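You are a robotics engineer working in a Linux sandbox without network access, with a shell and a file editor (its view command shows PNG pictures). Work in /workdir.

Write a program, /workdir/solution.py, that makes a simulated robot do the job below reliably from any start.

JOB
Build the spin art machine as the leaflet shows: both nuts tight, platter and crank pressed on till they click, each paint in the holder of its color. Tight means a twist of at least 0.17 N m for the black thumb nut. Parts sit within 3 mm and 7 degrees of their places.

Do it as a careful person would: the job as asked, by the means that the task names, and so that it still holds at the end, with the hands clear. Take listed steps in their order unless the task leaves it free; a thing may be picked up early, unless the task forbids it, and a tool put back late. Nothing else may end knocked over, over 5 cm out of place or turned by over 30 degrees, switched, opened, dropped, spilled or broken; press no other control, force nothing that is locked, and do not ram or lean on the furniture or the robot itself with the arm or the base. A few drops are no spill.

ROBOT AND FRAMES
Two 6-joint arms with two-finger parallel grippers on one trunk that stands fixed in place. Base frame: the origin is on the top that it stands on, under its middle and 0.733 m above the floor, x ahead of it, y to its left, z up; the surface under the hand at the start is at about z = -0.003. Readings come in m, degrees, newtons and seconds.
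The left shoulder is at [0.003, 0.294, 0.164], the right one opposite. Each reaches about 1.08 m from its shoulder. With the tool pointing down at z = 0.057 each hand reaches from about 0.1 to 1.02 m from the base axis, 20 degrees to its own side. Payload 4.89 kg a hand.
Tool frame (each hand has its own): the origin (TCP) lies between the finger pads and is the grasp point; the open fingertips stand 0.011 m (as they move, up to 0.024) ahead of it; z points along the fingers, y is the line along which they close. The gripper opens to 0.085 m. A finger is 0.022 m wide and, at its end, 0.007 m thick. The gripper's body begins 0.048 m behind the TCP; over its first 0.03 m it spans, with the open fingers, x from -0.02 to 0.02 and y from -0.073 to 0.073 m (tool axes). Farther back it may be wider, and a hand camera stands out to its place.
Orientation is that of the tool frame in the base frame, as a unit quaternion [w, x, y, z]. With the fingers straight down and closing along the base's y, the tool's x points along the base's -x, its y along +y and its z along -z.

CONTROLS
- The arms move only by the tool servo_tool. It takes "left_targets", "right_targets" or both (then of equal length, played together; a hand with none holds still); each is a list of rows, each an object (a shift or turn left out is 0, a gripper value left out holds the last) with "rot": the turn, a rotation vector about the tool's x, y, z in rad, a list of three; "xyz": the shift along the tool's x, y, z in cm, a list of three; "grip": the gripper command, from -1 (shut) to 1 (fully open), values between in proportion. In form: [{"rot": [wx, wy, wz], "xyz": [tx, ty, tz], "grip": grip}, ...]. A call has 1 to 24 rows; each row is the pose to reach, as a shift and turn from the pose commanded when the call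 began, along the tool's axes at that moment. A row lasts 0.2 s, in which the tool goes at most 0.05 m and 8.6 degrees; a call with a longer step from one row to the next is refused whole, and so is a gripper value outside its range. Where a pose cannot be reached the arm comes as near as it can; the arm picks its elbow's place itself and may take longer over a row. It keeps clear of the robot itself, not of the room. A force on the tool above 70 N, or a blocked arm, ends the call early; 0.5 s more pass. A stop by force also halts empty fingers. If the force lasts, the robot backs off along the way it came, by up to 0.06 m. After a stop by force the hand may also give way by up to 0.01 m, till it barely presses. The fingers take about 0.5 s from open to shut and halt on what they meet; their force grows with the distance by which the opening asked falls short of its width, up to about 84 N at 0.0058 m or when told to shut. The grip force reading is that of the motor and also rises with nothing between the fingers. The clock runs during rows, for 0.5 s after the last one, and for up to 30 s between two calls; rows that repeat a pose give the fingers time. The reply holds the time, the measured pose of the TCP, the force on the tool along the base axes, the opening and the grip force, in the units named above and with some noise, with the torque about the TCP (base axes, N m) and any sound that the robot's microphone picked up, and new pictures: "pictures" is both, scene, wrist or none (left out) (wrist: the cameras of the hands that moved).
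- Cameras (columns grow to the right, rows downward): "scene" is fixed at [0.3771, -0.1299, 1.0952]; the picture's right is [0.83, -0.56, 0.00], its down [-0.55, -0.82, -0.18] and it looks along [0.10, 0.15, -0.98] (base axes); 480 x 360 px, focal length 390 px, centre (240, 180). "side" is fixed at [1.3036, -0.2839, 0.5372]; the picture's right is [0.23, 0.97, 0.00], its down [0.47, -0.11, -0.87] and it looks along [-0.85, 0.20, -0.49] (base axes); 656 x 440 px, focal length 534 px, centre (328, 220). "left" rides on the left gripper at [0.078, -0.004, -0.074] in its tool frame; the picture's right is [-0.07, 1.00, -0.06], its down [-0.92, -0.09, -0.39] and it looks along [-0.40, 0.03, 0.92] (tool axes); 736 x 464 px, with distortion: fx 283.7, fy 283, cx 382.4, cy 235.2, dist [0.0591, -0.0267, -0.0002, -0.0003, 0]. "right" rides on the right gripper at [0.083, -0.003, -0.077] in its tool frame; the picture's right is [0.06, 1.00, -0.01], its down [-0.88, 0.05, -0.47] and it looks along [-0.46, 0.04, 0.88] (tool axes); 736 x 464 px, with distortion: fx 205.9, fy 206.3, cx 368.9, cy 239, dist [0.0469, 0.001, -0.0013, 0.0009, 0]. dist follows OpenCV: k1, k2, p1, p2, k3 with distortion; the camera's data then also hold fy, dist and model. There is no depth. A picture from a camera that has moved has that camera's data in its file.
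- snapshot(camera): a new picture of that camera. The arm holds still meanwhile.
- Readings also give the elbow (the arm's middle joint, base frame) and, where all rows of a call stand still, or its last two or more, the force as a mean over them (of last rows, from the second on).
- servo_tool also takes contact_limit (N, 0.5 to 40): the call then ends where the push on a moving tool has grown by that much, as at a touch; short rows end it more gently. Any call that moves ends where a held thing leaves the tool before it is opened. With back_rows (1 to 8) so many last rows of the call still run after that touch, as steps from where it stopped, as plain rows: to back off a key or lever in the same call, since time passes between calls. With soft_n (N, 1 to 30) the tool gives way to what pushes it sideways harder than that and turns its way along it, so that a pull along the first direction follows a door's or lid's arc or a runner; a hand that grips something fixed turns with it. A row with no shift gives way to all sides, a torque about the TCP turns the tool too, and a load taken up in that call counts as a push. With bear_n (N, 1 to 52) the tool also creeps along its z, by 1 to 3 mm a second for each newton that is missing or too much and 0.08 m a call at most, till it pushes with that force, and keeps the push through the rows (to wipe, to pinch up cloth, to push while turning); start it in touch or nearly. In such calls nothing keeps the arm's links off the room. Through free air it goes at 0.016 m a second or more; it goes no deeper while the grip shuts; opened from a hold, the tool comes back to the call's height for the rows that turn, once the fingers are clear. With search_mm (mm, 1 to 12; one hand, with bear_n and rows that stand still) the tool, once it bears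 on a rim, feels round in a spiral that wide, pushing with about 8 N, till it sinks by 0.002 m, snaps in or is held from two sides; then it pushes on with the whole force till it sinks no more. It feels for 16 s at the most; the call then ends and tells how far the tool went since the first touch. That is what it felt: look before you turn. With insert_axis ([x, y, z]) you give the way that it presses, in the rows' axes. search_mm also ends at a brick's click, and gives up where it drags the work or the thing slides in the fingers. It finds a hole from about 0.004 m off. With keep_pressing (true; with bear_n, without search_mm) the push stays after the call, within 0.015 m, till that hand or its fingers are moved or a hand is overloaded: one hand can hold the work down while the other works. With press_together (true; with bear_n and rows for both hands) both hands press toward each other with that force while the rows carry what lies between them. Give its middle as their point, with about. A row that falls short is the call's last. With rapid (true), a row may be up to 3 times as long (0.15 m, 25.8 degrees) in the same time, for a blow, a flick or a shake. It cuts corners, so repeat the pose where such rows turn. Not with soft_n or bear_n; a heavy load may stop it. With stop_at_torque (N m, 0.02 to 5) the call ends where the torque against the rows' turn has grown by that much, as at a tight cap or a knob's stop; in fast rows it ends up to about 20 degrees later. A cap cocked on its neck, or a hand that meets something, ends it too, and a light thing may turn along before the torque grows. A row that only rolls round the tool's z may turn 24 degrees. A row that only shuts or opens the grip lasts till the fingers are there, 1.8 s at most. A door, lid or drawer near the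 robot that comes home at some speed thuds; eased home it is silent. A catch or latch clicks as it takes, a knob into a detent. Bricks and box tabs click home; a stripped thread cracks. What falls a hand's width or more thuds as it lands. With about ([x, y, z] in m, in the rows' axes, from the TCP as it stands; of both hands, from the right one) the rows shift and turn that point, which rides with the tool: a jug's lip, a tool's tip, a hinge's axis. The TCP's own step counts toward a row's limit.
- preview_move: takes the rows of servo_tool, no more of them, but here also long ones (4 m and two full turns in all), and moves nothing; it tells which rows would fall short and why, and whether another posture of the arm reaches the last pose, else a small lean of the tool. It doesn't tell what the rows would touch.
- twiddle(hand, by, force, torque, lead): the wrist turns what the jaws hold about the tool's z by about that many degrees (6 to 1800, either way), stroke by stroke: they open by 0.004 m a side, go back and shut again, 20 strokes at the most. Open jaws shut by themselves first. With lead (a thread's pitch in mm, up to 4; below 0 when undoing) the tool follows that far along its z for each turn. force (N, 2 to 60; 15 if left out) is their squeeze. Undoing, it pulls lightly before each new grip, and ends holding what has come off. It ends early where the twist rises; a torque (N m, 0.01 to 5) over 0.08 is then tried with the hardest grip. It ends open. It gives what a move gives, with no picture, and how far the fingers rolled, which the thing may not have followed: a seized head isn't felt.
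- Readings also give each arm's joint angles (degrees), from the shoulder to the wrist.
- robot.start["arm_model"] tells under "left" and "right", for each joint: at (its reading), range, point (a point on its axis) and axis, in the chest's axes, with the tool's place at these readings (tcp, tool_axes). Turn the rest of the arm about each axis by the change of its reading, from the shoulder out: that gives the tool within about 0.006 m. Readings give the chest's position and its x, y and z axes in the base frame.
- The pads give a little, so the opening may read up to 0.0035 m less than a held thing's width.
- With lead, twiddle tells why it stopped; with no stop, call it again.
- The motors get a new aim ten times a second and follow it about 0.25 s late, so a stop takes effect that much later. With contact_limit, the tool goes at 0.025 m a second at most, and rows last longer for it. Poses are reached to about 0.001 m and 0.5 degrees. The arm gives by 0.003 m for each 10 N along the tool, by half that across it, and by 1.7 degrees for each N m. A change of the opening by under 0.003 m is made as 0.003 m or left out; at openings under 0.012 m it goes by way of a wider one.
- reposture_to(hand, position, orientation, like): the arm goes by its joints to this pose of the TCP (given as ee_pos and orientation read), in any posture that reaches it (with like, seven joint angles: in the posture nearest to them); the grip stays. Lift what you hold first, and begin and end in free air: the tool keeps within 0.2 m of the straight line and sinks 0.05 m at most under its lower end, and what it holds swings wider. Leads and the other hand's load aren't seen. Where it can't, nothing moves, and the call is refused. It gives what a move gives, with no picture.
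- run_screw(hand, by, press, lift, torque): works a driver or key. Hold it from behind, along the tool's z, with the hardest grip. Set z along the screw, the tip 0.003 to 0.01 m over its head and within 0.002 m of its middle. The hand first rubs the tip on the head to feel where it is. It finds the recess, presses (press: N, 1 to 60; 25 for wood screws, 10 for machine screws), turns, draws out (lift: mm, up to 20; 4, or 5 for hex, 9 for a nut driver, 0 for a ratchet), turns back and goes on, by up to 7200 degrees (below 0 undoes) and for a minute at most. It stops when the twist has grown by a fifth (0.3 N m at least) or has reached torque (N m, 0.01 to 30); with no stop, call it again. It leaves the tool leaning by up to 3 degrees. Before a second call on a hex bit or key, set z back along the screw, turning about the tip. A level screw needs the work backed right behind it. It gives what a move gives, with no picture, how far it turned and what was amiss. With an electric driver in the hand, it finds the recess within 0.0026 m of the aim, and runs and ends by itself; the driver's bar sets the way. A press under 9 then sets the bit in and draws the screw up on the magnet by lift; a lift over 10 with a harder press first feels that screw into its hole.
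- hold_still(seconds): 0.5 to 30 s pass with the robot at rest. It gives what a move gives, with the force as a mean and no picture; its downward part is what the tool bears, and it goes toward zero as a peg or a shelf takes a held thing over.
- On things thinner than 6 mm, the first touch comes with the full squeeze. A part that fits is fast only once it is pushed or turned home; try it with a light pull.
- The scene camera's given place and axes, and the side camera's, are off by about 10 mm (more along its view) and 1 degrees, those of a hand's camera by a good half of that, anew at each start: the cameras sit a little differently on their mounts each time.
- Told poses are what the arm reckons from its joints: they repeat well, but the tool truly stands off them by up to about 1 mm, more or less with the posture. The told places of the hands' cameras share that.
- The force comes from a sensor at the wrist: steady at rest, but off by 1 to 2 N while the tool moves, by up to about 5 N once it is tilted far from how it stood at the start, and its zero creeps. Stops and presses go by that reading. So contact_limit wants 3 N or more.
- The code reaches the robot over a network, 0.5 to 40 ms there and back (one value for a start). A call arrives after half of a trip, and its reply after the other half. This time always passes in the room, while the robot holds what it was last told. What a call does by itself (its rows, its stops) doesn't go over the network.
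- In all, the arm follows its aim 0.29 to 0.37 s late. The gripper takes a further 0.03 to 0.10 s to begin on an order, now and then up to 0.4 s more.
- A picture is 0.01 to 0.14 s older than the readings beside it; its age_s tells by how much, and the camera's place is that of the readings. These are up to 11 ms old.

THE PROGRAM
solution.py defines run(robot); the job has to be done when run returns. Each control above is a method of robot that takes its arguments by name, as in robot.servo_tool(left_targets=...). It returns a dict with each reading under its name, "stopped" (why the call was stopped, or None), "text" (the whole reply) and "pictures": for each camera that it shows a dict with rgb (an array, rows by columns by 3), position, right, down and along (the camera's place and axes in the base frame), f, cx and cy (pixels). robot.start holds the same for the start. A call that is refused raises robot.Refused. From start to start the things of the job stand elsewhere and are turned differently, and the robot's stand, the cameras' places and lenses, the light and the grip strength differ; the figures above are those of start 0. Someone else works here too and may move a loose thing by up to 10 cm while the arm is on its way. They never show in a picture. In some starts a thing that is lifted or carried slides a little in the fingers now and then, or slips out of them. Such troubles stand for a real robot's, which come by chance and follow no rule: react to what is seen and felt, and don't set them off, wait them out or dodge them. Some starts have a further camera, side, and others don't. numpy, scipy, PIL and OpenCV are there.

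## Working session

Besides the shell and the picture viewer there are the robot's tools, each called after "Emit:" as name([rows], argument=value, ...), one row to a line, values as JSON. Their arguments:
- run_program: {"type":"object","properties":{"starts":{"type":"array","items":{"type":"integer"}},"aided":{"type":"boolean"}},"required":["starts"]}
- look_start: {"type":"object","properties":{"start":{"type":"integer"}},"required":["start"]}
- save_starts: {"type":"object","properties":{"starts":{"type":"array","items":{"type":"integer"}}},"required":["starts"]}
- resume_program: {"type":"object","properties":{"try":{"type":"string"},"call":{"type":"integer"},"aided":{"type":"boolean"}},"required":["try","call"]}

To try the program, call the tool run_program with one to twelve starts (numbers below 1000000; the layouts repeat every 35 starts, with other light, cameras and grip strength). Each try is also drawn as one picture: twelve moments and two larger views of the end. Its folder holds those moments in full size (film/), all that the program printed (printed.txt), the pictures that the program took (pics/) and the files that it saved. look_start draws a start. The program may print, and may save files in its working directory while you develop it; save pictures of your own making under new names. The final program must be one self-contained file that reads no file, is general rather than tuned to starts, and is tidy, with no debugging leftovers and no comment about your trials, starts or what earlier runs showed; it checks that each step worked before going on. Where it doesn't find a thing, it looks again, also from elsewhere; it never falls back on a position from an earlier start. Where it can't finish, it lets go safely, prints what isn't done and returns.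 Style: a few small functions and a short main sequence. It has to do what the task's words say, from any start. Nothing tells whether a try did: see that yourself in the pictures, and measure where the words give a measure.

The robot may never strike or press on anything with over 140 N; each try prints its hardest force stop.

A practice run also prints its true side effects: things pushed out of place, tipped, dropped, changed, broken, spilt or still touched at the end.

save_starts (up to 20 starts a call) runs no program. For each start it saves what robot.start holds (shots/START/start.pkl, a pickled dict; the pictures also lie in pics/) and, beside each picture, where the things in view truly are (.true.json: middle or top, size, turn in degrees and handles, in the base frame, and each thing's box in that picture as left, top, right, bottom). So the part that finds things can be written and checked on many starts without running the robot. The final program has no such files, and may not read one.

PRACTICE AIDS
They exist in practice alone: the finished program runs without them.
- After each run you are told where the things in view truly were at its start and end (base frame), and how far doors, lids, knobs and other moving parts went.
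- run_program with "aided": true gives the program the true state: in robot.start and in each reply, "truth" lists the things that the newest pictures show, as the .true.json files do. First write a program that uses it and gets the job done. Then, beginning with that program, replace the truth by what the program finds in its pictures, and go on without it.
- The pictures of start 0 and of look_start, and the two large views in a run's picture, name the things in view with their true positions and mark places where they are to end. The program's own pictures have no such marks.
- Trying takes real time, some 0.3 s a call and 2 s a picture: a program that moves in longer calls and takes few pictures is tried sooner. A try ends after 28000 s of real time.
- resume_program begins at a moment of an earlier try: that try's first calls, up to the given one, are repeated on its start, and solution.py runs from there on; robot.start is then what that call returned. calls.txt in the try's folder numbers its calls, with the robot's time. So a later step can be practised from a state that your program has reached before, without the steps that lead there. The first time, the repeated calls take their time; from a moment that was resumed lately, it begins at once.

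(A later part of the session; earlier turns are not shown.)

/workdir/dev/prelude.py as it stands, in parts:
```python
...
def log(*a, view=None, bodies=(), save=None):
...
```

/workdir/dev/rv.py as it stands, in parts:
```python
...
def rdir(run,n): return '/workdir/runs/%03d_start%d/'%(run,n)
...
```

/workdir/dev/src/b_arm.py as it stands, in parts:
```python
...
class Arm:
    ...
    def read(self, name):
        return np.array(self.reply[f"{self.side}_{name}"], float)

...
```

Emit:
run_program(starts=[52,53,54,55,56,59,60,61,62,63,64,67], aided=true)

```text
start 52: the program ran to its end; ended at 1248 s after 520 calls; force stops 0; side effects: none; picture: runs/015_start52/film.png
truly, at the start (base frame, m): spin art base middle [0.542, 0.034, 0.043], turned 95.0 degrees; purple gear middle [0.714, -0.167, 0.038], turned 102.0 degrees; green gear middle [0.461, -0.252, 0.024], turned -160.0 degrees; orange gear middle [0.643, -0.41, 0.031], turned -89.0 degrees; gear bridge middle [0.692, 0.047, 0.014], turned 94.0 degrees; splash guard middle [0.479, 0.292, 0.024], turned 129.0 degrees; red paint dropper middle [0.735, 0.287, 0.038], turned -112.0 degrees; yellow paint dropper middle [0.695, 0.439, 0.038], turned -76.0 degrees; blue paint dropper middle [0.709, 0.39, 0.038], turned -165.0 degrees; black thumb nut middle [0.708, -0.243, 0.017], turned -150.0 degrees; black thumb nut middle [0.627, 0.427, 0.017], turned -33.0 degrees; white platter middle [0.524, 0.43, 0.022], turned 42.0 degrees; red crank middle [0.788, -0.274, 0.017], turned 114.0 degrees; grey work board middle [0.587, 0.038, 0.003], turned 95.0 degrees; spin art leaflet middle [0.248, 0.051, 0.13], turned 86.0 degrees
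truly, at the end (base frame, m): spin art base middle [0.542, 0.035, 0.043], turned 95.0 degrees; purple gear middle [0.518, 0.086, 0.054], turned 136.0 degrees; green gear middle [0.523, 0.033, 0.04], turned 40.0 degrees; orange gear middle [0.528, -0.02, 0.054], turned 87.0 degrees; gear bridge middle [0.523, 0.033, 0.06], turned -85.0 degrees; splash guard middle [0.518, 0.085, 0.08], turned 149.0 degrees; red paint dropper middle [0.601, -0.058, 0.054], turned -153.0 degrees; yellow paint dropper middle [0.597, -0.014, 0.054], turned -41.0 degrees; blue paint dropper middle [0.594, 0.03, 0.054], turned 154.0 degrees; black thumb nut middle [0.534, -0.1, 0.073], turned -140.0 degrees; black thumb nut middle [0.511, 0.166, 0.073], turned 38.0 degrees; white platter middle [0.518, 0.086, 0.088], turned -117.0 degrees; red crank middle [0.526, -0.004, 0.092], turned 97.0 degrees
The spin art machine is built.

start 53: the program ran to its end; ended at 1461 s after 610 calls; force stops 0; side effects: none; picture: runs/015_start53/film.png
truly, at the start (base frame, m): spin art base middle [0.517, -0.078, 0.041], turned 91.0 degrees; purple gear middle [0.652, -0.417, 0.037], turned -92.0 degrees; green gear middle [0.426, -0.344, 0.023], turned 102.0 degrees; orange gear middle [0.47, -0.442, 0.037], turned -1.0 degrees; gear bridge middle [0.667, -0.076, 0.013], turned 90.0 degrees; splash guard middle [0.468, 0.159, 0.023], turned -114.0 degrees; red paint dropper middle [0.521, 0.348, 0.037], turned -136.0 degrees; yellow paint dropper middle [0.704, 0.325, 0.037], turned -144.0 degrees; blue paint dropper middle [0.623, 0.351, 0.037], turned -87.0 degrees; black thumb nut middle [0.581, -0.302, 0.016], turned 91.0 degrees; black thumb nut middle [0.429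, 0.309, 0.016], turned 60.0 degrees; white platter middle [0.527, 0.282, 0.021], turned 91.0 degrees; red crank middle [0.694, -0.378, 0.016], turned 125.0 degrees; grey work board middle [0.562, -0.077, 0.002], turned 91.0 degrees; spin art leaflet middle [0.219, -0.121, 0.129], turned 86.0 degrees
truly, at the end (base frame, m): spin art base middle [0.521, -0.077, 0.041], turned 90.0 degrees; purple gear middle [0.502, -0.026, 0.052], turned -44.0 degrees; green gear middle [0.502, -0.077, 0.038], turned 154.0 degrees; orange gear middle [0.502, -0.129, 0.052], turned -2.0 degrees; gear bridge middle [0.502, -0.078, 0.059], turned 90.0 degrees; splash guard middle [0.501, -0.026, 0.078], turned -69.0 degrees; red paint dropper middle [0.571, -0.173, 0.052], turned 29.0 degrees; yellow paint dropper middle [0.571, -0.13, 0.052], turned -129.0 degrees; blue paint dropper middle [0.57, -0.087, 0.052], turned -57.0 degrees; black thumb nut middle [0.502, -0.208, 0.071], turned -3.0 degrees; black thumb nut middle [0.501, 0.053, 0.071], turned 46.0 degrees; white platter middle [0.502, -0.026, 0.086], turned 121.0 degrees; red crank middle [0.502, -0.114, 0.089], turned 89.0 degrees
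The spin art machine is built.

start 54: the program ran to its end; ended at 1314 s after 561 calls; force stops 0; side effects: none; picture: runs/015_start54/film.png
truly, at the start (base frame, m): spin art base middle [0.413, -0.123, 0.037], turned 137.0 degrees; purple gear middle [0.537, 0.043, 0.033], turned 36.0 degrees; green gear middle [0.146, 0.187, 0.02], turned 168.0 degrees; orange gear middle [0.684, -0.338, 0.033], turned 144.0 degrees; gear bridge middle [0.516, -0.014, 0.01], turned 136.0 degrees; splash guard middle [0.205, 0.003, 0.019], turned 40.0 degrees; red paint dropper middle [0.206, 0.273, 0.033], turned -124.0 degrees; yellow paint dropper middle [0.125, 0.041, 0.033], turned -175.0 degrees; blue paint dropper middle [0.286, 0.19, 0.033], turned 96.0 degrees; black thumb nut middle [0.77, -0.194, 0.013], turned 116.0 degrees; black thumb nut middle [0.419, 0.187, 0.005], turned 113.0 degrees; white platter middle [0.531, -0.391, 0.017], turned 171.0 degrees; red crank middle [0.757, -0.38, 0.011], turned 125.0 degrees; spin art leaflet middle [0.181, -0.259, 0.126], turned 133.0 degrees; grey work board middle [0.444, -0.09, -0.001], turned 137.0 degrees
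truly, at the end (base frame, m): spin art base middle [0.414, -0.123, 0.037], turned 137.0 degrees; purple gear middle [0.364, -0.102, 0.048], turned -141.0 degrees; green gear middle [0.402, -0.137, 0.035], turned 37.0 degrees; orange gear middle [0.438, -0.172, 0.048], turned 160.0 degrees; gear bridge middle [0.402, -0.137, 0.055], turned -43.0 degrees; splash guard middle [0.364, -0.102, 0.073], turned -107.0 degrees; red paint dropper middle [0.516, -0.152, 0.048], turned 74.0 degrees; yellow paint dropper middle [0.485, -0.123, 0.048], turned -99.0 degrees; blue paint dropper middle [0.455, -0.094, 0.048], turned 143.0 degrees; black thumb nut middle [0.494, -0.225, 0.067], turned -175.0 degrees; black thumb nut middle [0.308, -0.049, 0.067], turned -141.0 degrees; white platter middle [0.364, -0.102, 0.081], turned 98.0 degrees; red crank middle [0.427, -0.162, 0.085], turned 138.0 degrees
Trying again: the second nut is not tight
The spin art machine is built.

start 55: the program ran to its end; ended at 1434 s after 562 calls; force stops 0; side effects: none; picture: runs/015_start55/film.png
truly, at the start (base frame, m): spin art base middle [0.458, -0.065, 0.035], turned 91.0 degrees; purple gear middle [0.473, -0.396, 0.031], turned 69.0 degrees; green gear middle [0.462, -0.278, 0.017], turned 139.0 degrees; orange gear middle [0.555, -0.409, 0.031], turned 100.0 degrees; gear bridge middle [0.655, -0.058, 0.007], turned 92.0 degrees; splash guard middle [0.441, 0.193, 0.017], turned -135.0 degrees; red paint dropper middle [0.683, 0.363, 0.031], turned 8.0 degrees; yellow paint dropper middle [0.488, 0.419, 0.002], turned 5.0 degrees; blue paint dropper middle [0.679, 0.293, 0.031], turned 122.0 degrees; black thumb nut middle [0.733, -0.335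, 0.01], turned -54.0 degrees; black thumb nut middle [0.708, 0.109, 0.01], turned 59.0 degrees; white platter middle [0.412, 0.311, 0.015], turned 132.0 degrees; red crank middle [0.69, -0.389, 0.01], turned -101.0 degrees; spin art leaflet middle [0.216, -0.137, 0.123], turned 88.0 degrees; grey work board middle [0.551, -0.064, -0.004], turned 93.0 degrees
truly, at the end (base frame, m): spin art base middle [0.458, -0.064, 0.035], turned 90.0 degrees; purple gear middle [0.439, -0.012, 0.046], turned 110.0 degrees; green gear middle [0.439, -0.064, 0.032], turned 81.0 degrees; orange gear middle [0.44, -0.116, 0.046], turned 83.0 degrees; gear bridge middle [0.439, -0.065, 0.053], turned -90.0 degrees; splash guard middle [0.438, -0.012, 0.071], turned -89.0 degrees; red paint dropper middle [0.508, -0.158, 0.046], turned 83.0 degrees; yellow paint dropper middle [0.508, -0.116, 0.046], turned 169.0 degrees; blue paint dropper middle [0.507, -0.074, 0.046], turned -132.0 degrees; black thumb nut middle [0.44, -0.194, 0.065], turned -130.0 degrees; black thumb nut middle [0.438, 0.065, 0.065], turned -132.0 degrees; white platter middle [0.439, -0.012, 0.079], turned 28.0 degrees; red crank middle [0.44, -0.101, 0.083], turned 90.0 degrees
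The spin art machine is built.

start 56: the program ran to its end; ended at 1266 s after 553 calls; force stops 0; side effects: none; picture: runs/015_start56/film.png
truly, at the start (base frame, m): spin art base middle [0.487, -0.028, 0.037], turned 83.0 degrees; purple gear middle [0.594, -0.338, 0.033], turned 156.0 degrees; green gear middle [0.367, -0.338, 0.019], turned 52.0 degrees; orange gear middle [0.614, -0.45, 0.033], turned -77.0 degrees; gear bridge middle [0.636, -0.046, 0.009], turned 82.0 degrees; splash guard middle [0.465, 0.215, 0.019], turned -140.0 degrees; red paint dropper middle [0.591, 0.371, 0.033], turned -52.0 degrees; yellow paint dropper middle [0.728, 0.335, 0.033], turned -106.0 degrees; blue paint dropper middle [0.771, 0.076, 0.004], turned 83.0 degrees; black thumb nut middle [0.578, -0.218, 0.012], turned 117.0 degrees; black thumb nut middle [0.663, 0.357, 0.012], turned -96.0 degrees; white platter middle [0.487, 0.37, 0.017], turned 19.0 degrees; red crank middle [0.71, -0.143, 0.009], turned -80.0 degrees; grey work board middle [0.531, -0.034, -0.002], turned 83.0 degrees; spin art leaflet middle [0.238, 0.029, 0.125], turned 80.0 degrees
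truly, at the end (base frame, m): spin art base middle [0.487, -0.028, 0.037], turned 83.0 degrees; purple gear middle [0.475, 0.025, 0.048], turned -3.0 degrees; green gear middle [0.468, -0.026, 0.034], turned -93.0 degrees; orange gear middle [0.462, -0.078, 0.048], turned 125.0 degrees; gear bridge middle [0.469, -0.027, 0.055], turned 83.0 degrees; splash guard middle [0.475, 0.025, 0.074], turned -131.0 degrees; red paint dropper middle [0.526, -0.128, 0.048], turned 1.0 degrees; yellow paint dropper middle [0.531, -0.087, 0.048], turned 52.0 degrees; blue paint dropper middle [0.535, -0.044, 0.048], turned 158.0 degrees; black thumb nut middle [0.453, -0.156, 0.067], turned -92.0 degrees; black thumb nut middle [0.484, 0.103, 0.067], turned -169.0 degrees; white platter middle [0.475, 0.025, 0.081], turned -70.0 degrees; red crank middle [0.464, -0.062, 0.085], turned 82.0 degrees
Trying again: something slipped out of the right hand
The spin art machine is built.

start 59: the program ran to its end; ended at 1331 s after 567 calls; force stops 0; side effects: none; picture: runs/015_start59/film.png
truly, at the start (base frame, m): spin art base middle [0.516, -0.045, 0.037], turned 83.0 degrees; purple gear middle [0.695, -0.316, 0.033], turned 60.0 degrees; green gear middle [0.391, -0.336, 0.018], turned 134.0 degrees; orange gear middle [0.642, -0.469, 0.033], turned -53.0 degrees; gear bridge middle [0.664, -0.063, 0.008], turned 82.0 degrees; splash guard middle [0.504, 0.225, 0.018], turned 29.0 degrees; red paint dropper middle [0.67, 0.286, 0.033], turned -82.0 degrees; yellow paint dropper middle [0.46, 0.318, 0.033], turned -168.0 degrees; blue paint dropper middle [0.49, 0.381, 0.033], turned -102.0 degrees; black thumb nut middle [0.477, -0.315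, 0.011], turned -117.0 degrees; black thumb nut middle [0.744, 0.112, 0.011], turned -139.0 degrees; white platter middle [0.641, 0.393, 0.012], turned -177.0 degrees; red crank middle [0.713, -0.237, 0.006], turned -36.0 degrees; grey work board middle [0.56, -0.051, -0.003], turned 83.0 degrees; spin art leaflet middle [0.221, 0.01, 0.124], turned 67.0 degrees
truly, at the end (base frame, m): spin art base middle [0.515, -0.046, 0.037], turned 84.0 degrees; purple gear middle [0.502, 0.01, 0.049], turned -6.0 degrees; green gear middle [0.496, -0.043, 0.034], turned 8.0 degrees; orange gear middle [0.49, -0.097, 0.049], turned 30.0 degrees; gear bridge middle [0.496, -0.044, 0.055], turned 84.0 degrees; splash guard middle [0.502, 0.01, 0.075], turned 72.0 degrees; red paint dropper middle [0.555, -0.149, 0.049], turned -59.0 degrees; yellow paint dropper middle [0.561, -0.105, 0.049], turned -25.0 degrees; blue paint dropper middle [0.566, -0.061, 0.049], turned 176.0 degrees; black thumb nut middle [0.481, -0.177, 0.068], turned 179.0 degrees; black thumb nut middle [0.511, 0.091, 0.068], turned 128.0 degrees; white platter middle [0.502, 0.01, 0.083], turned -173.0 degrees; red crank middle [0.49, -0.081, 0.087], turned 89.0 degrees
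Trying again: the bridge has moved
Trying again: something slipped out of the right hand
Trying again: the crank has slid in the fingers
The spin art machine is built.

start 60: the program ran to its end; ended at 1313 s after 529 calls; force stops 0; side effects: none; picture: runs/015_start60/film.png
truly, at the start (base frame, m): spin art base middle [0.547, 0.069, 0.045], turned 95.0 degrees; purple gear middle [0.501, -0.201, 0.04], turned -174.0 degrees; green gear middle [0.491, 0.347, 0.026], turned 51.0 degrees; orange gear middle [0.607, -0.272, 0.04], turned 102.0 degrees; gear bridge middle [0.697, 0.082, 0.016], turned 94.0 degrees; splash guard middle [0.695, 0.487, 0.026], turned -179.0 degrees; red paint dropper middle [0.734, 0.288, 0.04], turned -83.0 degrees; yellow paint dropper middle [0.422, 0.212, 0.04], turned 174.0 degrees; blue paint dropper middle [0.602, 0.413, 0.04], turned 61.0 degrees; black thumb nut middle [0.627, -0.15, 0.019], turned 95.0 degrees; black thumb nut middle [0.491, 0.454, 0.019], turned 141.0 degrees; white platter middle [0.504, -0.275, 0.024], turned -42.0 degrees; red crank middle [0.672, -0.341, 0.019], turned -164.0 degrees; grey work board middle [0.592, 0.073, 0.005], turned 95.0 degrees; spin art leaflet middle [0.255, 0.144, 0.131], turned 87.0 degrees
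truly, at the end (base frame, m): spin art base middle [0.544, 0.07, 0.045], turned 95.0 degrees; purple gear middle [0.52, 0.122, 0.056], turned 44.0 degrees; green gear middle [0.524, 0.068, 0.042], turned -150.0 degrees; orange gear middle [0.53, 0.014, 0.056], turned 136.0 degrees; gear bridge middle [0.525, 0.068, 0.063], turned -84.0 degrees; splash guard middle [0.52, 0.121, 0.083], turned -173.0 degrees; red paint dropper middle [0.605, -0.023, 0.056], turned -152.0 degrees; yellow paint dropper middle [0.601, 0.02, 0.056], turned -1.0 degrees; blue paint dropper middle [0.597, 0.065, 0.056], turned -158.0 degrees; black thumb nut middle [0.537, -0.067, 0.076], turned 37.0 degrees; black thumb nut middle [0.511, 0.203, 0.076], turned -173.0 degrees; white platter middle [0.52, 0.122, 0.091], turned 9.0 degrees; red crank middle [0.528, 0.03, 0.095], turned 96.0 degrees
Trying again: the right arm was stopped: stopped in row 15 (right hand): the arm was blocked (forearm on something outside); the commanded pose is now the measured one
The spin art machine is built.

start 61: the program ran to its end; ended at 1893 s after 901 calls; force stops 0; side effects: none; picture: runs/015_start61/film.png
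truly, at the start (base frame, m): spin art base middle [0.495, -0.007, 0.044], turned 85.0 degrees; purple gear middle [0.603, -0.32, 0.04], turned -61.0 degrees; green gear middle [0.382, -0.275, 0.026], turned 12.0 degrees; orange gear middle [0.519, -0.431, 0.04], turned 51.0 degrees; gear bridge middle [0.644, -0.021, 0.016], turned 84.0 degrees; splash guard middle [0.469, 0.259, 0.026], turned 143.0 degrees; red paint dropper middle [0.429, 0.358, 0.04], turned 48.0 degrees; yellow paint dropper middle [0.731, 0.228, 0.04], turned -109.0 degrees; blue paint dropper middle [0.723, 0.308, 0.04], turned 73.0 degrees; black thumb nut middle [0.692, -0.172, 0.019], turned 110.0 degrees; black thumb nut middle [0.708, 0.118, 0.019], turned 23.0 degrees; white platter middle [0.619, 0.423, 0.022], turned -167.0 degrees; red crank middle [0.663, -0.391, 0.019], turned 173.0 degrees; grey work board middle [0.54, -0.011, 0.006], turned 85.0 degrees; spin art leaflet middle [0.19, -0.071, 0.132], turned 86.0 degrees
truly, at the end (base frame, m): spin art base middle [0.495, -0.01, 0.044], turned 84.0 degrees; purple gear middle [0.482, 0.043, 0.055], turned 3.0 degrees; green gear middle [0.476, -0.008, 0.041], turned 17.0 degrees; orange gear middle [0.471, -0.059, 0.055], turned 15.0 degrees; gear bridge middle [0.476, -0.009, 0.062], turned -96.0 degrees; splash guard middle [0.47, 0.259, 0.026], turned 143.0 degrees; red paint dropper middle [0.43, 0.358, 0.04], turned 48.0 degrees; yellow paint dropper middle [0.732, 0.228, 0.04], turned -109.0 degrees; blue paint dropper middle [0.723, 0.308, 0.04], turned 73.0 degrees; black thumb nut middle [0.462, -0.136, 0.074], turned 34.0 degrees; black thumb nut middle [0.489, 0.103, 0.078], turned -20.0 degrees; white platter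 middle [0.619, 0.423, 0.022], turned -167.0 degrees; red crank middle [0.666, -0.392, 0.018], turned 174.0 degrees
Trying again: the first nut has moved
Trying again: the second nut is not on its seat
Trying again: the right arm was stopped: stopped in row 4 (right hand): the arm was blocked (upper arm on something outside); the commanded pose is now the measured one
Trying again: the right arm was stopped: stopped in row 6 (right hand): the arm was blocked (upper arm on something outside); the commanded pose is now the measured one
Trying again: the second nut is not to be found
Trying again: the second nut is not to be found

start 62: the program ran to its end; ended at 1395 s after 579 calls; force stops 0; side effects: none; picture: runs/015_start62/film.png
truly, at the start (base frame, m): spin art base middle [0.54, -0.063, 0.039], turned 90.0 degrees; purple gear middle [0.721, -0.386, 0.035], turned 79.0 degrees; green gear middle [0.507, -0.288, 0.021], turned -28.0 degrees; orange gear middle [0.516, -0.461, 0.035], turned 5.0 degrees; gear bridge middle [0.69, -0.064, 0.011], turned 89.0 degrees; splash guard middle [0.502, 0.192, 0.02], turned 0.0 degrees; red paint dropper middle [0.633, 0.34, 0.035], turned -18.0 degrees; yellow paint dropper middle [0.471, 0.277, 0.035], turned 139.0 degrees; blue paint dropper middle [0.751, 0.085, 0.035], turned -140.0 degrees; black thumb nut middle [0.599, -0.288, 0.013], turned 90.0 degrees; black thumb nut middle [0.707, 0.141, 0.013], turned 90.0 degrees; white platter middle [0.733, 0.283, 0.018], turned 143.0 degrees; red crank middle [0.607, -0.484, 0.014], turned -23.0 degrees; grey work board middle [0.585, -0.063, 0.0], turned 90.0 degrees; spin art leaflet middle [0.249, -0.149, 0.126], turned 83.0 degrees
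truly, at the end (base frame, m): spin art base middle [0.544, -0.064, 0.039], turned 91.0 degrees; purple gear middle [0.524, -0.01, 0.051], turned 45.0 degrees; green gear middle [0.524, -0.064, 0.037], turned -143.0 degrees; orange gear middle [0.526, -0.117, 0.051], turned -10.0 degrees; gear bridge middle [0.525, -0.064, 0.058], turned -89.0 degrees; splash guard middle [0.524, -0.01, 0.077], turned 34.0 degrees; red paint dropper middle [0.597, -0.161, 0.051], turned -123.0 degrees; yellow paint dropper middle [0.596, -0.117, 0.051], turned 5.0 degrees; blue paint dropper middle [0.595, -0.073, 0.051], turned 161.0 degrees; black thumb nut middle [0.527, -0.198, 0.07], turned 130.0 degrees; black thumb nut middle [0.523, 0.07, 0.07], turned -90.0 degrees; white platter middle [0.524, -0.01, 0.085], turned 174.0 degrees; red crank middle [0.525, -0.102, 0.089], turned 91.0 degrees
Trying again: the bridge has moved
The spin art machine is built.

start 63: the program ran to its end; ended at 1327 s after 521 calls; force stops 0; side effects: none; picture: runs/015_start63/film.png
truly, at the start (base frame, m): spin art base middle [0.525, -0.046, 0.043], turned 85.0 degrees; purple gear middle [0.625, -0.444, 0.039], turned -102.0 degrees; green gear middle [0.411, -0.314, 0.025], turned 38.0 degrees; orange gear middle [0.412, -0.424, 0.039], turned -68.0 degrees; gear bridge middle [0.675, -0.06, 0.015], turned 84.0 degrees; splash guard middle [0.534, 0.188, 0.025], turned -67.0 degrees; red paint dropper middle [0.562, 0.282, 0.039], turned 97.0 degrees; yellow paint dropper middle [0.577, 0.321, 0.039], turned -68.0 degrees; blue paint dropper middle [0.784, 0.103, 0.01], turned -94.0 degrees; black thumb nut middle [0.639, -0.35, 0.018], turned 50.0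 degrees; black thumb nut middle [0.461, 0.328, 0.018], turned -96.0 degrees; white platter middle [0.669, 0.369, 0.023], turned 25.0 degrees; red crank middle [0.723, -0.356, 0.015], turned 33.0 degrees; grey work board middle [0.57, -0.05, 0.005], turned 85.0 degrees; spin art leaflet middle [0.262, 0.03, 0.131], turned 87.0 degrees
truly, at the end (base frame, m): spin art base middle [0.528, -0.046, 0.043], turned 84.0 degrees; purple gear middle [0.515, 0.007, 0.054], turned 29.0 degrees; green gear middle [0.51, -0.045, 0.04], turned 176.0 degrees; orange gear middle [0.504, -0.096, 0.054], turned 5.0 degrees; gear bridge middle [0.51, -0.045, 0.061], turned 84.0 degrees; splash guard middle [0.515, 0.008, 0.08], turned -57.0 degrees; red paint dropper middle [0.568, -0.146, 0.054], turned -14.0 degrees; yellow paint dropper middle [0.572, -0.103, 0.054], turned -164.0 degrees; blue paint dropper middle [0.576, -0.061, 0.054], turned -92.0 degrees; black thumb nut middle [0.496, -0.174, 0.073], turned -49.0 degrees; black thumb nut middle [0.523, 0.085, 0.073], turned 170.0 degrees; white platter middle [0.515, 0.007, 0.087], turned -56.0 degrees; red crank middle [0.506, -0.081, 0.091], turned 85.0 degrees
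The spin art machine is built.

start 64: the program ran to its end; ended at 1267 s after 520 calls; force stops 0; side effects: none; picture: runs/015_start64/film.png
truly, at the start (base frame, m): spin art base middle [0.516, -0.001, 0.041], turned 86.0 degrees; purple gear middle [0.441, -0.324, 0.037], turned -136.0 degrees; green gear middle [0.49, 0.349, 0.022], turned -148.0 degrees; orange gear middle [0.523, -0.347, 0.037], turned 93.0 degrees; gear bridge middle [0.666, -0.011, 0.012], turned 85.0 degrees; splash guard middle [0.478, 0.241, 0.022], turned -51.0 degrees; red paint dropper middle [0.744, 0.31, 0.037], turned 153.0 degrees; yellow paint dropper middle [0.692, 0.369, 0.037], turned -73.0 degrees; blue paint dropper middle [0.644, 0.387, 0.037], turned -114.0 degrees; black thumb nut middle [0.721, 0.007, 0.015], turned 82.0 degrees; black thumb nut middle [0.739, 0.138, 0.015], turned 77.0 degrees; white platter middle [0.377, -0.207, 0.02], turned -113.0 degrees; red crank middle [0.685, -0.375, 0.016], turned 62.0 degrees; grey work board middle [0.561, -0.004, 0.001], turned 86.0 degrees; spin art leaflet middle [0.222, 0.026, 0.128], turned 84.0 degrees
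truly, at the end (base frame, m): spin art base middle [0.516, 0.001, 0.041], turned 87.0 degrees; purple gear middle [0.5, 0.056, 0.052], turned 149.0 degrees; green gear middle [0.496, 0.002, 0.038], turned -160.0 degrees; orange gear middle [0.494, -0.051, 0.052], turned -120.0 degrees; gear bridge middle [0.497, 0.002, 0.059], turned 87.0 degrees; splash guard middle [0.5, 0.055, 0.079], turned -24.0 degrees; red paint dropper middle [0.562, -0.1, 0.052], turned -121.0 degrees; yellow paint dropper middle [0.564, -0.056, 0.052], turned -107.0 degrees; blue paint dropper middle [0.566, -0.011, 0.052], turned -41.0 degrees; black thumb nut middle [0.489, -0.131, 0.072], turned -163.0 degrees; black thumb nut middle [0.504, 0.136, 0.072], turned -158.0 degrees; white platter middle [0.5, 0.056, 0.086], turned 65.0 degrees; red crank middle [0.496, -0.035, 0.09], turned 84.0 degrees
Trying again: the right arm was stopped: stopped in row 14 (right hand): the arm was blocked (forearm on something outside); the commanded pose is now the measured one
The spin art machine is built.

start 67: the program ran to its end; ended at 2101 s after 901 calls; force stops 0; side effects: sa crank is still touched; picture: runs/015_start67/film.png
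truly, at the start (base frame, m): spin art base middle [0.433, 0.004, 0.038], turned 92.0 degrees; purple gear middle [0.635, -0.059, 0.034], turned -20.0 degrees; green gear middle [0.367, -0.207, 0.02], turned 87.0 degrees; orange gear middle [0.478, -0.443, 0.022], turned 107.0 degrees; gear bridge middle [0.583, 0.009, 0.01], turned 91.0 degrees; splash guard middle [0.374, 0.23, 0.019], turned 150.0 degrees; red paint dropper middle [0.407, 0.469, 0.005], turned 174.0 degrees; yellow paint dropper middle [0.5, 0.449, 0.022], turned 98.0 degrees; blue paint dropper middle [0.632, 0.385, 0.034], turned 61.0 degrees; black thumb nut middle [0.57, -0.313, 0.013], turned 45.0 degrees; black thumb nut middle [0.66, 0.094, 0.005], turned -92.0 degrees; white platter middle [0.354, 0.404, 0.017], turned -117.0 degrees; red crank middle [0.624, -0.28, 0.013], turned 144.0 degrees; grey work board middle [0.478, 0.006, -0.001], turned 92.0 degrees; spin art leaflet middle [0.174, -0.015, 0.126], turned 92.0 degrees
truly, at the end (base frame, m): spin art base middle [0.429, 0.005, 0.038], turned 93.0 degrees; purple gear middle [0.407, 0.056, 0.049], turned 94.0 degrees; green gear middle [0.41, 0.004, 0.035], turned 177.0 degrees; orange gear middle [0.413, -0.048, 0.049], turned -52.0 degrees; gear bridge middle [0.411, 0.004, 0.055], turned -87.0 degrees; splash guard middle [0.407, 0.055, 0.074], turned 169.0 degrees; red paint dropper middle [0.407, 0.469, 0.005], turned 174.0 degrees; yellow paint dropper middle [0.5, 0.449, 0.022], turned 98.0 degrees; blue paint dropper middle [0.632, 0.385, 0.034], turned 61.0 degrees; black thumb nut middle [0.418, -0.126, 0.068], turned 98.0 degrees; black thumb nut middle [0.403, 0.134, 0.068], turned -17.0 degrees; white platter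 middle [0.354, 0.404, 0.017], turned -117.0 degrees; red crank middle [0.535, -0.256, 0.05], turned 0.0 degrees; grey work board middle [0.478, 0.006, -0.001], turned 92.0 degrees; letter a block middle [0.365, -0.343, -0.269], turned -79.0 degrees; spin art leaflet middle [0.207, 0.016, 0.126], turned 91.0 degrees
Trying again: the first nut has moved
Trying again: the crank cannot be held right
Trying again: the crank cannot be held right
Trying again: the crank cannot be held right
Trying again: the crank cannot be held right
Trying again: the crank cannot be held right
```

```bash
cd /workdir/runs; for s in 60 64 61; do echo "## $s"; grep -v " T " 015_start$s/log.txt | grep -B3 -A1 "blocked" | cut -c1-170; n=$(grep -m1 "blocked" 015_start$s/log.txt | awk '{print $1}'); sed -n "$((n-1)),$((n+1))p" 015_start$s/calls.txt | cut -c1-260; done
```

```text
## 60
 353  975   gap 15.6 of 15.2 32.4 [-1.2  0.1 -0.6]
 354  976 set down crank [ 0.666 -0.22   0.011] cost -8.9 tilt 0 tooltilt 62
 359  991     TEXT hardest press of base, trunk or arm so far: 75 N
 359  991 TROUBLE the right arm was stopped: stopped in row 15 (right hand): the arm was blocked (forearm on something outside); the commanded pose is now the measured on
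 360  995 set down crank [ 0.717 -0.184  0.011] cost -9.0 tilt 0 tooltilt 62
358 987.2 s servo_tool
359 991.3 s servo_tool
360 994.6 s servo_tool
## 64
 349  956   gap 15.2 of 15.0 68.5 [ 0.2 -0.6 -1.5]
 350  958 set down crank [0.493 0.278 0.008] cost -9.2 tilt 0 tooltilt 54
 355  975     TEXT hardest press of base, trunk or arm so far: 60 N
 355  975 TROUBLE the right arm was stopped: stopped in row 14 (right hand): the arm was blocked (forearm on something outside); the commanded pose is now the measured on
 356  978 set down crank [ 0.518 -0.29   0.008] cost -9.2 tilt 0 tooltilt 54
354 970.5 s servo_tool
355 974.6 s servo_tool
356 977.9 s servo_tool
## 61
 417  922   seek second nut [ 0.152 -0.47 ] 0.24 (array([ 0.1545, -0.3637,  0.0098]), 104)
 417  922 inspect [ 0.574 -0.016  0.012] right cost 7 dist 0.30 [-0. -0. -1.]
 419  946     TEXT hardest press of base, trunk or arm so far: 75 N
 419  946 TROUBLE the right arm was stopped: stopped in row 4 (right hand): the arm was blocked (upper arm on something outside); the commanded pose is now the measured o
 419  946 inspect [0.523 0.013 0.012] left cost 6 dist 0.30 [-0. -0. -1.]
 421  949     TEXT hardest press of base, trunk or arm so far: 80 N
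 421  949 TROUBLE the right arm was stopped: stopped in row 6 (right hand): the arm was blocked (upper arm on something outside); the commanded pose is now the measured o
 421  949 inspect [ 0.569 -0.05   0.012] right cost 6 dist 0.30 [-0. -0. -1.]
418 944.7 s servo_tool
419 945.9 s servo_tool
420 947.7 s servo_tool
```

```bash
cd /workdir/runs; grep -A45 "===== second nut" 015_start61/log.txt | grep -vE "T (purple|green|orange|gear|spin|splash|red|yellow|blue|white|grey)" | cut -c1-150 | head -40; echo; grep -E "grasp crank|set down crank|T red crank" 015_start67/log.txt | cut -c1-170 | head -24; grep -B12 -A14 "not tight" 015_start54/log.txt | grep -v " T " | cut -c1-190
```

```text
 277  661 ===== second nut
 277  661 inspect [0.708 0.118 0.012] left cost 7 dist 0.10 [-0. -0. -1.]
 285  675   seek second nut [0.708 0.122] 0.58 (array([0.7077, 0.1175, 0.0193]), 0)
 285  675 grasp second nut at [0.7077 0.1175 0.012 ] tilt 0 left cost 10.7 pitch -12 tooltilt 12 gripz 2.5 crowd 0.0 leaf 0
 287  686   before grasp 0.70 [ 0.3 -0.1  0. ] [o038]
 288  689   short by -0.5 None
 289  690   gap 24.0 of 23.3 94.0 [0.  0.7 0.5]
 290  692         T black thumb nut (0.708, 0.117, 0.05) 1 23.0
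 291  695         T black thumb nut (0.488, 0.121, 0.108) 0 17.0
 292  695   base moved [-0.3 -1.   0.5] 0.42 deg sup 0.65 [o039]
 292  695   load 0.70 gap 24.0 94.8 [o040]
 293  696         T black thumb nut (0.49, 0.119, 0.095) 0 16.0
 294  696   load 0.68 gap 24.0 94.6 [o041]
 294  696   base moved [-0.1 -0.1  0.2] 0.04 deg sup 0.65 [o042]
 295  698         T black thumb nut (0.49, 0.119, 0.093) 0 16.0
 296  700         T black thumb nut (0.49, 0.119, 0.084) 0 16.0
 296  700   lowered to 10.9 [0.2 0.6 0. ] off [ 0.2 -0.6]
 297  701         T black thumb nut (0.49, 0.106, 0.078) 90 -20.0
 298  703         T black thumb nut (0.49, 0.104, 0.078) 90 -20.0
 298  703 inspect [0.489 0.119 0.084] left cost 5 dist 0.12 [-0. -0. -1.]
 299  704         T black thumb nut (0.489, 0.103, 0.078) 90 -20.0
 303  708   base moved [0.1 0.6 0.1] 0.04 deg sup 0.76 [o043]
 303  708   confirm 0.07 [-0.5  0.1  0.5] [o044]
 303  708 TROUBLE the second nut is not on its seat
 303  708 inspect [0.489 0.119 0.077] left cost 5 dist 0.10 [-0. -0. -1.]
 310  715    up 0.04 any 0.11 t74
 310  715   seek second nut [0.488 0.102] 0.11 (array([0.4902, 0.1201, 0.0246]), 74)
 310  715    up 0.12 any 0.24 t90
 310  715   seek second nut [0.46 0.15] 0.24 (array([0.4565, 0.1507, 0.025 ]), 90)
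 310  715    up 0.07 any 0.17 t89
 310  715   seek second nut [0.48  0.202] 0.24 (array([0.4565, 0.1507, 0.025 ]), 90)
 310  715    up 0.10 any 0.18 t66
 310  715   seek second nut [0.528 0.142] 0.24 (array([0.4565, 0.1507, 0.025 ]), 90)
 310  715 inspect [ 0.528 -0.028  0.012] right cost 6 dist 0.30 [-0. -0. -1.]
 321  744 inspect [ 0.496 -0.326  0.012] right cost 7 dist 0.30 [-0.12 -0.21 -0.97]
 330  754 inspect [0.56  0.27  0.012] left cost 5 dist 0.30 [-0. -0. -1.]
 341  771   seek splash guard [0.456 0.274] 0.84 (array([0.4691, 0.2578, 0.0265]), 0)
 341  771    up 0.10 any 0.65 t16
 341  771   seek platter [0.616 0.41 ] 0.65 (array([0.6187, 0.4194, 0.0161]), 16)
 341  771    up 0.17 any 0.20 t11

   1    2         T red crank (0.624, -0.28, 0.013) 90 144.0
 266  568         T red crank (0.625, -0.28, 0.013) 90 144.0
 408 1140 grasp crank at [ 0.6281 -0.302   0.0131] tilt 90 right cost 28.6 pitch 62 tooltilt 28 gripz 10 crowd 0.0 leaf 15
 408 1140 grasp crank at [ 0.6281 -0.302   0.0131] tilt 90 right cost 16.2 pitch 62 tooltilt 28 gripz 15 crowd 0.0 leaf 16
 434 1200 grasp crank at [ 0.6279 -0.302   0.0131] tilt 91 right cost 16.2 pitch 62 tooltilt 29 gripz 15 crowd 0.0 leaf 0
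 438 1210         T red crank (0.625, -0.281, 0.013) 90 143.0
 439 1212         T red crank (0.624, -0.281, 0.043) 90 143.0
 439 1212 set down crank [ 0.55  -0.255  0.005] cost -9.1 tilt 0 tooltilt 62
 440 1214         T red crank (0.624, -0.281, 0.068) 90 143.0
 441 1218         T red crank (0.536, -0.261, 0.068) 2 -160.0
 442 1220         T red crank (0.537, -0.261, 0.045) 1 -160.0
 443 1223         T red crank (0.536, -0.261, 0.022) 1 -160.0
 444 1224         T red crank (0.536, -0.261, 0.021) 0 -160.0
 452 1236 grasp crank at [ 0.5508 -0.2558  0.0046] tilt 0 right cost 10.9 pitch 0 tooltilt 0 gripz 10 crowd 0.0 leaf 0
 456 1248         T red crank (0.537, -0.261, 0.021) 0 -161.0
 457 1249         T red crank (0.537, -0.261, 0.051) 0 -161.0
 457 1249 set down crank [0.467 0.281 0.005] cost -9.1 tilt 0 tooltilt 0
 458 1254         T red crank (0.484, 0.281, 0.045) 0 -1.0
 459 1255         T red crank (0.483, 0.281, 0.047) 0 0.0
 460 1259         T red crank (0.482, 0.281, 0.021) 0 0.0
 472 1282 grasp crank at [0.4673 0.2815 0.005 ] tilt 0 left cost 10.6 pitch 0 tooltilt 0 gripz 15 crowd 0.0 leaf 0
 478 1296         T red crank (0.482, 0.281, 0.051) 0 0.0
 478 1296 set down crank [0.49  0.278 0.005] cost -9.1 tilt 0 tooltilt 0
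 479 1298         T red crank (0.505, 0.278, 0.046) 0 0.0
 296  745   twiddle 1130.0 7 None sunk 0.4 None [-1.4, 1.1, 11.2]
 297  813   twiddle 1080.0 7 None sunk -0.8 None [-0.5, 0.6, 10.9]
 298  839   twiddle 130.0 2 the grip shut on nothing sunk -3.7 None [-0.3, 0.3, 11.2]
 306  859   nut stands off 0.76
 307  860 TROUBLE the second nut is not tight
 309  863 inspect [ 0.307 -0.049  0.067] right cost 4 dist 0.12 [-0. -0. -1.]
 314  868   base moved [ 0.7 -0.3 -0.1] 0.08 deg sup 0.79 [o045]
 314  868   confirm 0.73 [ 0.4  0.1 -8.5] [o046]
 314  868 reach over right cost 11.6 (-75, 0, 75, 140, -140)
 316  873   base moved [-0.  -0.2 -0.2] 0.14 deg sup 0.77 [o047]
 318  878   nut stands off 0.68
 321  884 hold left cost -0.9 tilt 14
 326  896   holds with [-2.7  2.4 11.5]
 327  907   twiddle 0.0 2 the twist at the wrist rose to the torque asked for sunk -0.6 None [-2.3, 2.3, 11.5]
 335  924   nut stands off 1.11
```

```bash
cd /workdir/runs; python - <<'E'
import glob,re
for f in sorted(glob.glob('01[2-5]_*/log.txt')):
    L=open(f).read().split('\n');cur='';o=[]
    for i,l in enumerate(L):
        if '=====' in l: cur=l
        if 'nut' in cur:
            if 'grasp' in l and 'pitch' in l: p=re.search(r'pitch (-?\d+)',l)[1]
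            if 'lowered' in l: o.append('p%s L%s%s'%(p,l.split()[4],l.split('off')[1].replace(' ',',').replace(',,',',').replace('[,','[')))
            if 'stands off' in l and o and '>' not in o[-1]: o[-1]+='>'+l.split()[-1][:-1]
    if o: print(f[:11],' | '.join(o))
E
grep -v " T " 015_start61/log.txt | awk '$1>395 && $1<420' | grep inspect; ls 015_start60/film 015_start61/film; cat 015_start60/printed.txt | head; ls 015_start60 | grep -v "^o0" | tr '\n' ' '
```

```text
013_start12 p0 L11.1,[0.2,0.7] | p0 L6.9,[0.3,0.1]>5.5
013_start13 p0 L10.7,[0.8,0.3]>5.6 | p0 L6.9,[-0.3,0.1]>5.1
013_start14 p-24 L7.1,[-0.8,-0.2]>6.2 | p0 L7.8,[-0.2,-0.2]>7.0
013_start15 p0 L6.6,[0.,-0.3]>6.5 | p0 L6.7,[-0.1,-0.5]>6.4
013_start2/ p0 L7.4,[0.,-0.4]>6.0 | p0 L7.3,[0.1,0.3]>5.9
013_start22 p0 L7.7,[0.1,-0.5]>7.4 | p0 L9.0,[0.6,0.,]>6.7
013_start31 p0 L7.4,[-0.3,-0.3]>7.8 | p-35 L6.8,[-0.5,0.,]>7.8
013_start4/ p0 L7.0,[0.5,0.3]>7.8 | p0 L7.7,[0.2,-0.4]>7.0
014_start35 p0 L7.2,[-0.5,-0.3]>6.6 | p12 L7.2,[-0.1,0.4]>7.3
014_start36 p0 L6.2,[0.1,0.3]>5.7 | p0 L10.6,[0.5,0.6]>5.9
014_start38 p-35 L7.4,[-0.6,-0.3]>7.0 | p12 L7.4,[0.5,0.5]>7.8
014_start40 p12 L7.0,[0.,-0.4]>6.6 | p12 L7.8,[-0.3,0.2]>6.0
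014_start41 p12 L7.4,[-0.1,0.3]>6.5 | p0 L7.0,[0.5,-0.,]>5.7
014_start43 p0 L6.1,[-1.1,-0.,]>5.6 | p12 L11.0,[0.1,-0.8]>5.6
014_start44 p-35 L10.6,[0.7,-0.6]>6.6 | p0 L11.2,[0.7,-0.4]>6.4
014_start45 p0 L7.7,[-0.2,0.1]>7.4 | p12 L7.0,[-0.2,-0.,]>7.8
014_start46 p-12 L7.8,[0.3,-0.2]>6.8 | p0 L7.5,[0.6,0.3]>7.6
014_start58 p0 L6.7,[-0.2,0.2]>7.7 | p12 L7.7,[-0.7,-0.3]>7.2
014_start65 p-24 L11.6,[0.1,-0.3] | p-24 L8.0,[1.4,-2.3]>7.4 | p-35 L12.9,[-0.1,-0.2] | p-35 L8.4,[-2.,,3.2]>7.4
015_start52 p0 L6.6,[-0.3,-0.1]>7.2 | p0 L7.2,[0.2,-0.1]>7.3
015_start53 p24 L6.5,[0.4,-0.1]>6.5 | p0 L7.0,[-0.,-0.2]>6.5
015_start54 p-12 L7.0,[-0.2,0.3]>6.6 | p-35 L10.9,[-0.1,0.,]>7.1
015_start55 p-35 L7.7,[-0.2,-0.,]>8.1 | p0 L8.0,[0.4,0.3]>7.6
015_start56 p0 L6.5,[-0.3,-0.6]>6.7 | p0 L10.3,[0.3,-0.2]>6.2
015_start59 p0 L7.1,[0.5,0.5]>7.0 | p0 L6.9,[-0.4,0.3]>6.2
015_start60 p0 L6.7,[0.2,-0.4]>7.3 | p0 L7.2,[-0.9,0.,]>7.3
015_start61 p12 L5.8,[-0.9,0.5]>6.5 | p-12 L10.9,[0.2,-0.6]
015_start62 p0 L7.6,[-1.1,-0.6]>7.3 | p0 L7.8,[-0.,-0.3]>7.1
015_start63 p0 L7.4,[-0.1,-0.,]>7.6 | p0 L7.5,[-0.6,0.1]>7.5
015_start64 p-12 L7.7,[0.3,0.2]>6.3 | p-24 L6.9,[-0.2,0.,]>6.3
015_start67 p-35 L7.2,[-0.3,-0.4]>7.7 | p0 L8.3,[-0.,-0.]>7.2
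 397  877 inspect [0.601 0.285 0.012] left cost 6 dist 0.30 [-0. -0. -1.]
 407  893 inspect [ 0.167 -0.493  0.012] right cost 8 dist 0.13 [-0.32  0.56 -0.77]
 417  922 inspect [ 0.574 -0.016  0.012] right cost 7 dist 0.30 [-0. -0. -1.]
 419  946 inspect [0.523 0.013 0.012] left cost 6 dist 0.30 [-0. -0. -1.]
015_start60/film:
00_0s.png
01_37s.png
02_65s.png
03_103s.png
04_178s.png
05_254s.png
06_317s.png
07_441s.png
08_768s.png
09_1026s.png
10_1137s.png
11_1313s.png

015_start61/film:
00_0s.png
01_36s.png
02_87s.png
03_150s.png
04_233s.png
05_372s.png
06_574s.png
07_956s.png
08_1132s.png
09_1331s.png
10_1656s.png
11_1893s.png
Trying again: the right arm was stopped: stopped in row 15 (right hand): the arm was blocked (forearm on something outside); the commanded pose is now the measured one
The spin art machine is built.
calls.txt film film.png log.txt pics printed.txt shots.txt solution.py state118.txt state149.txt state179.txt state208.txt state260.txt state311.txt state341.txt state404.txt state442.txt state468.txt state499.txt state90.txt 
```

```bash
cd /workdir/runs; python - <<'E'
import glob,re,collections
D=collections.defaultdict(list)
for f in sorted(glob.glob('01[3-5]_*/log.txt')):
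    L=open(f).read().split('\n');cur='';z=None;n=0
    for i,l in enumerate(L):
        if '=====' in l: cur=l.split()[-1] if 'gear' not in l else l.split()[-2];n=0
        if 'grasp' in l: n=0
        if 'lowered' in l:
            v=l.split()[4]
            if n: D[cur][-1]+='>'+v
            else: D[cur].append(v)
            n+=1
            if cur=='nut' and 10<float(v)<11.5: print(f[:11],v,[re.search(r', ([\d.]+)\)',x)[1] for x in L[i-1:i+5] if 'T black' in x])
for k,v in D.items():
    a=sorted(float(x) for x in v if '>' not in x);print(k,len(v),'min',a[0],'med',a[len(a)//2],'top',a[-6:],[x for x in v if '>' in x][:7])
E
cd ../dev; cat > t30.py <<'E'
from rv import *
import re
for run,n,call,at,tt in (15,60,354,(.666,-.22,.011),62),(15,64,350,(.493,.278,.008),54):
    print([l.strip() for l in open(rdir(run,n)+'log.txt') if 'T red crank' in l and call<int(l.split()[0])<call+7],[l.strip()[:150] for l in open(rdir(run,n)+'log.txt') if 'grasp crank' in l][0])
E
python t30.py
```

```text
013_start12 11.1 ['0.077', '0.072']
013_start13 10.7 ['0.081', '0.075']
014_start36 10.6 ['0.075', '0.071']
014_start43 11.0 ['0.085', '0.08']
014_start44 10.6 ['0.083', '0.079']
014_start44 11.2 ['0.083', '0.079']
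015_start54 10.9 ['0.076', '0.073']
015_start56 10.3 ['0.077', '0.073']
015_start61 10.9 ['0.084', '0.078', '0.078', '0.078']
purple 32 min -1.1 med -0.2 top [0.1, 0.1, 0.1, 0.2, 0.3, 0.5] ['2.7>2.6>2.6>2.6>2.6', '25.9>-0.1']
green 31 min 0.0 med 0.7 top [0.8, 0.8, 0.9, 0.9, 1.0, 1.1] ['9.4>0.4', '8.7>0.0', '10.7>1.5', '39.3>-0.6', '8.7>0.5', '9.5>0.9', '40.2>-0.0']
orange 31 min -0.3 med 0.2 top [0.2, 0.5, 0.6, 0.7, 0.8, 2.2] ['8.4>0.0', '9.0>0.6', '8.1>0.1', '8.7>0.0', '27.8>1.8', '7.6>-0.3', '27.0>1.0']
bridge 32 min -0.1 med 0.8 top [1.0, 1.1, 1.3, 1.3, 1.3, 1.5] ['11.6>0.3', '3.7>3.5>3.5>3.4>3.5', '21.0>0.7', '20.6>0.2']
nut 61 min 5.8 med 7.4 top [10.6, 10.7, 10.9, 10.9, 11.0, 11.2] ['11.1>6.9', '11.6>8.0', '12.9>8.4']
guard 29 min 0.6 med 1.6 top [1.7, 1.8, 1.8, 1.9, 2.0, 2.1] ['10.0>0.8']
crank 25 min 0.9 med 1.6 top [2.0, 2.1, 2.1, 2.2, 2.3, 2.6] ['7.3>-0.5']
platter 25 min 0.3 med 1.4 top [1.7, 1.8, 1.9, 1.9, 1.9, 2.1] ['7.8>1.3', '7.9>0.3', '8.1>0.1']
paint 75 min -1.2 med 0.6 top [1.2, 1.2, 1.3, 1.3, 1.5, 1.6] ['13.1>0.6']
['355  978         T red crank (0.673, -0.341, 0.072) 90 -164.0', '356  983         T red crank (0.673, -0.231, 0.064) 47 27.0', '357  986         T red crank (0.669, -0.204, 0.078) 1 80.0', '358  987         T red crank (0.668, -0.205, 0.053) 1 80.0', '359  991         T red crank (0.664, -0.206, 0.046) 1 80.0', '360  995         T red crank (0.664, -0.206, 0.097) 1 80.0'] 349  964 grasp crank at [ 0.6928 -0.3529  0.0197] tilt 91 right cost 16.4 pitch 62 tooltilt 29 gripz 10 crowd 0.0 leaf 0
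['351  960         T red crank (0.685, -0.375, 0.12) 90 63.0', '352  965         T red crank (0.607, 0.144, 0.129) 55 -102.0', '353  969         T red crank (0.48, 0.283, 0.119) 3 161.0', '354  970         T red crank (0.479, 0.282, 0.05) 2 161.0', '355  975         T red crank (0.469, 0.285, 0.044) 3 161.0', '356  978         T red crank (0.469, 0.285, 0.094) 3 161.0'] 345  944 grasp crank at [ 0.6631 -0.38    0.0174] tilt 92 right cost 17.0 pitch 54 tooltilt 38 gripz 15 crowd 0.0 leaf 0
```

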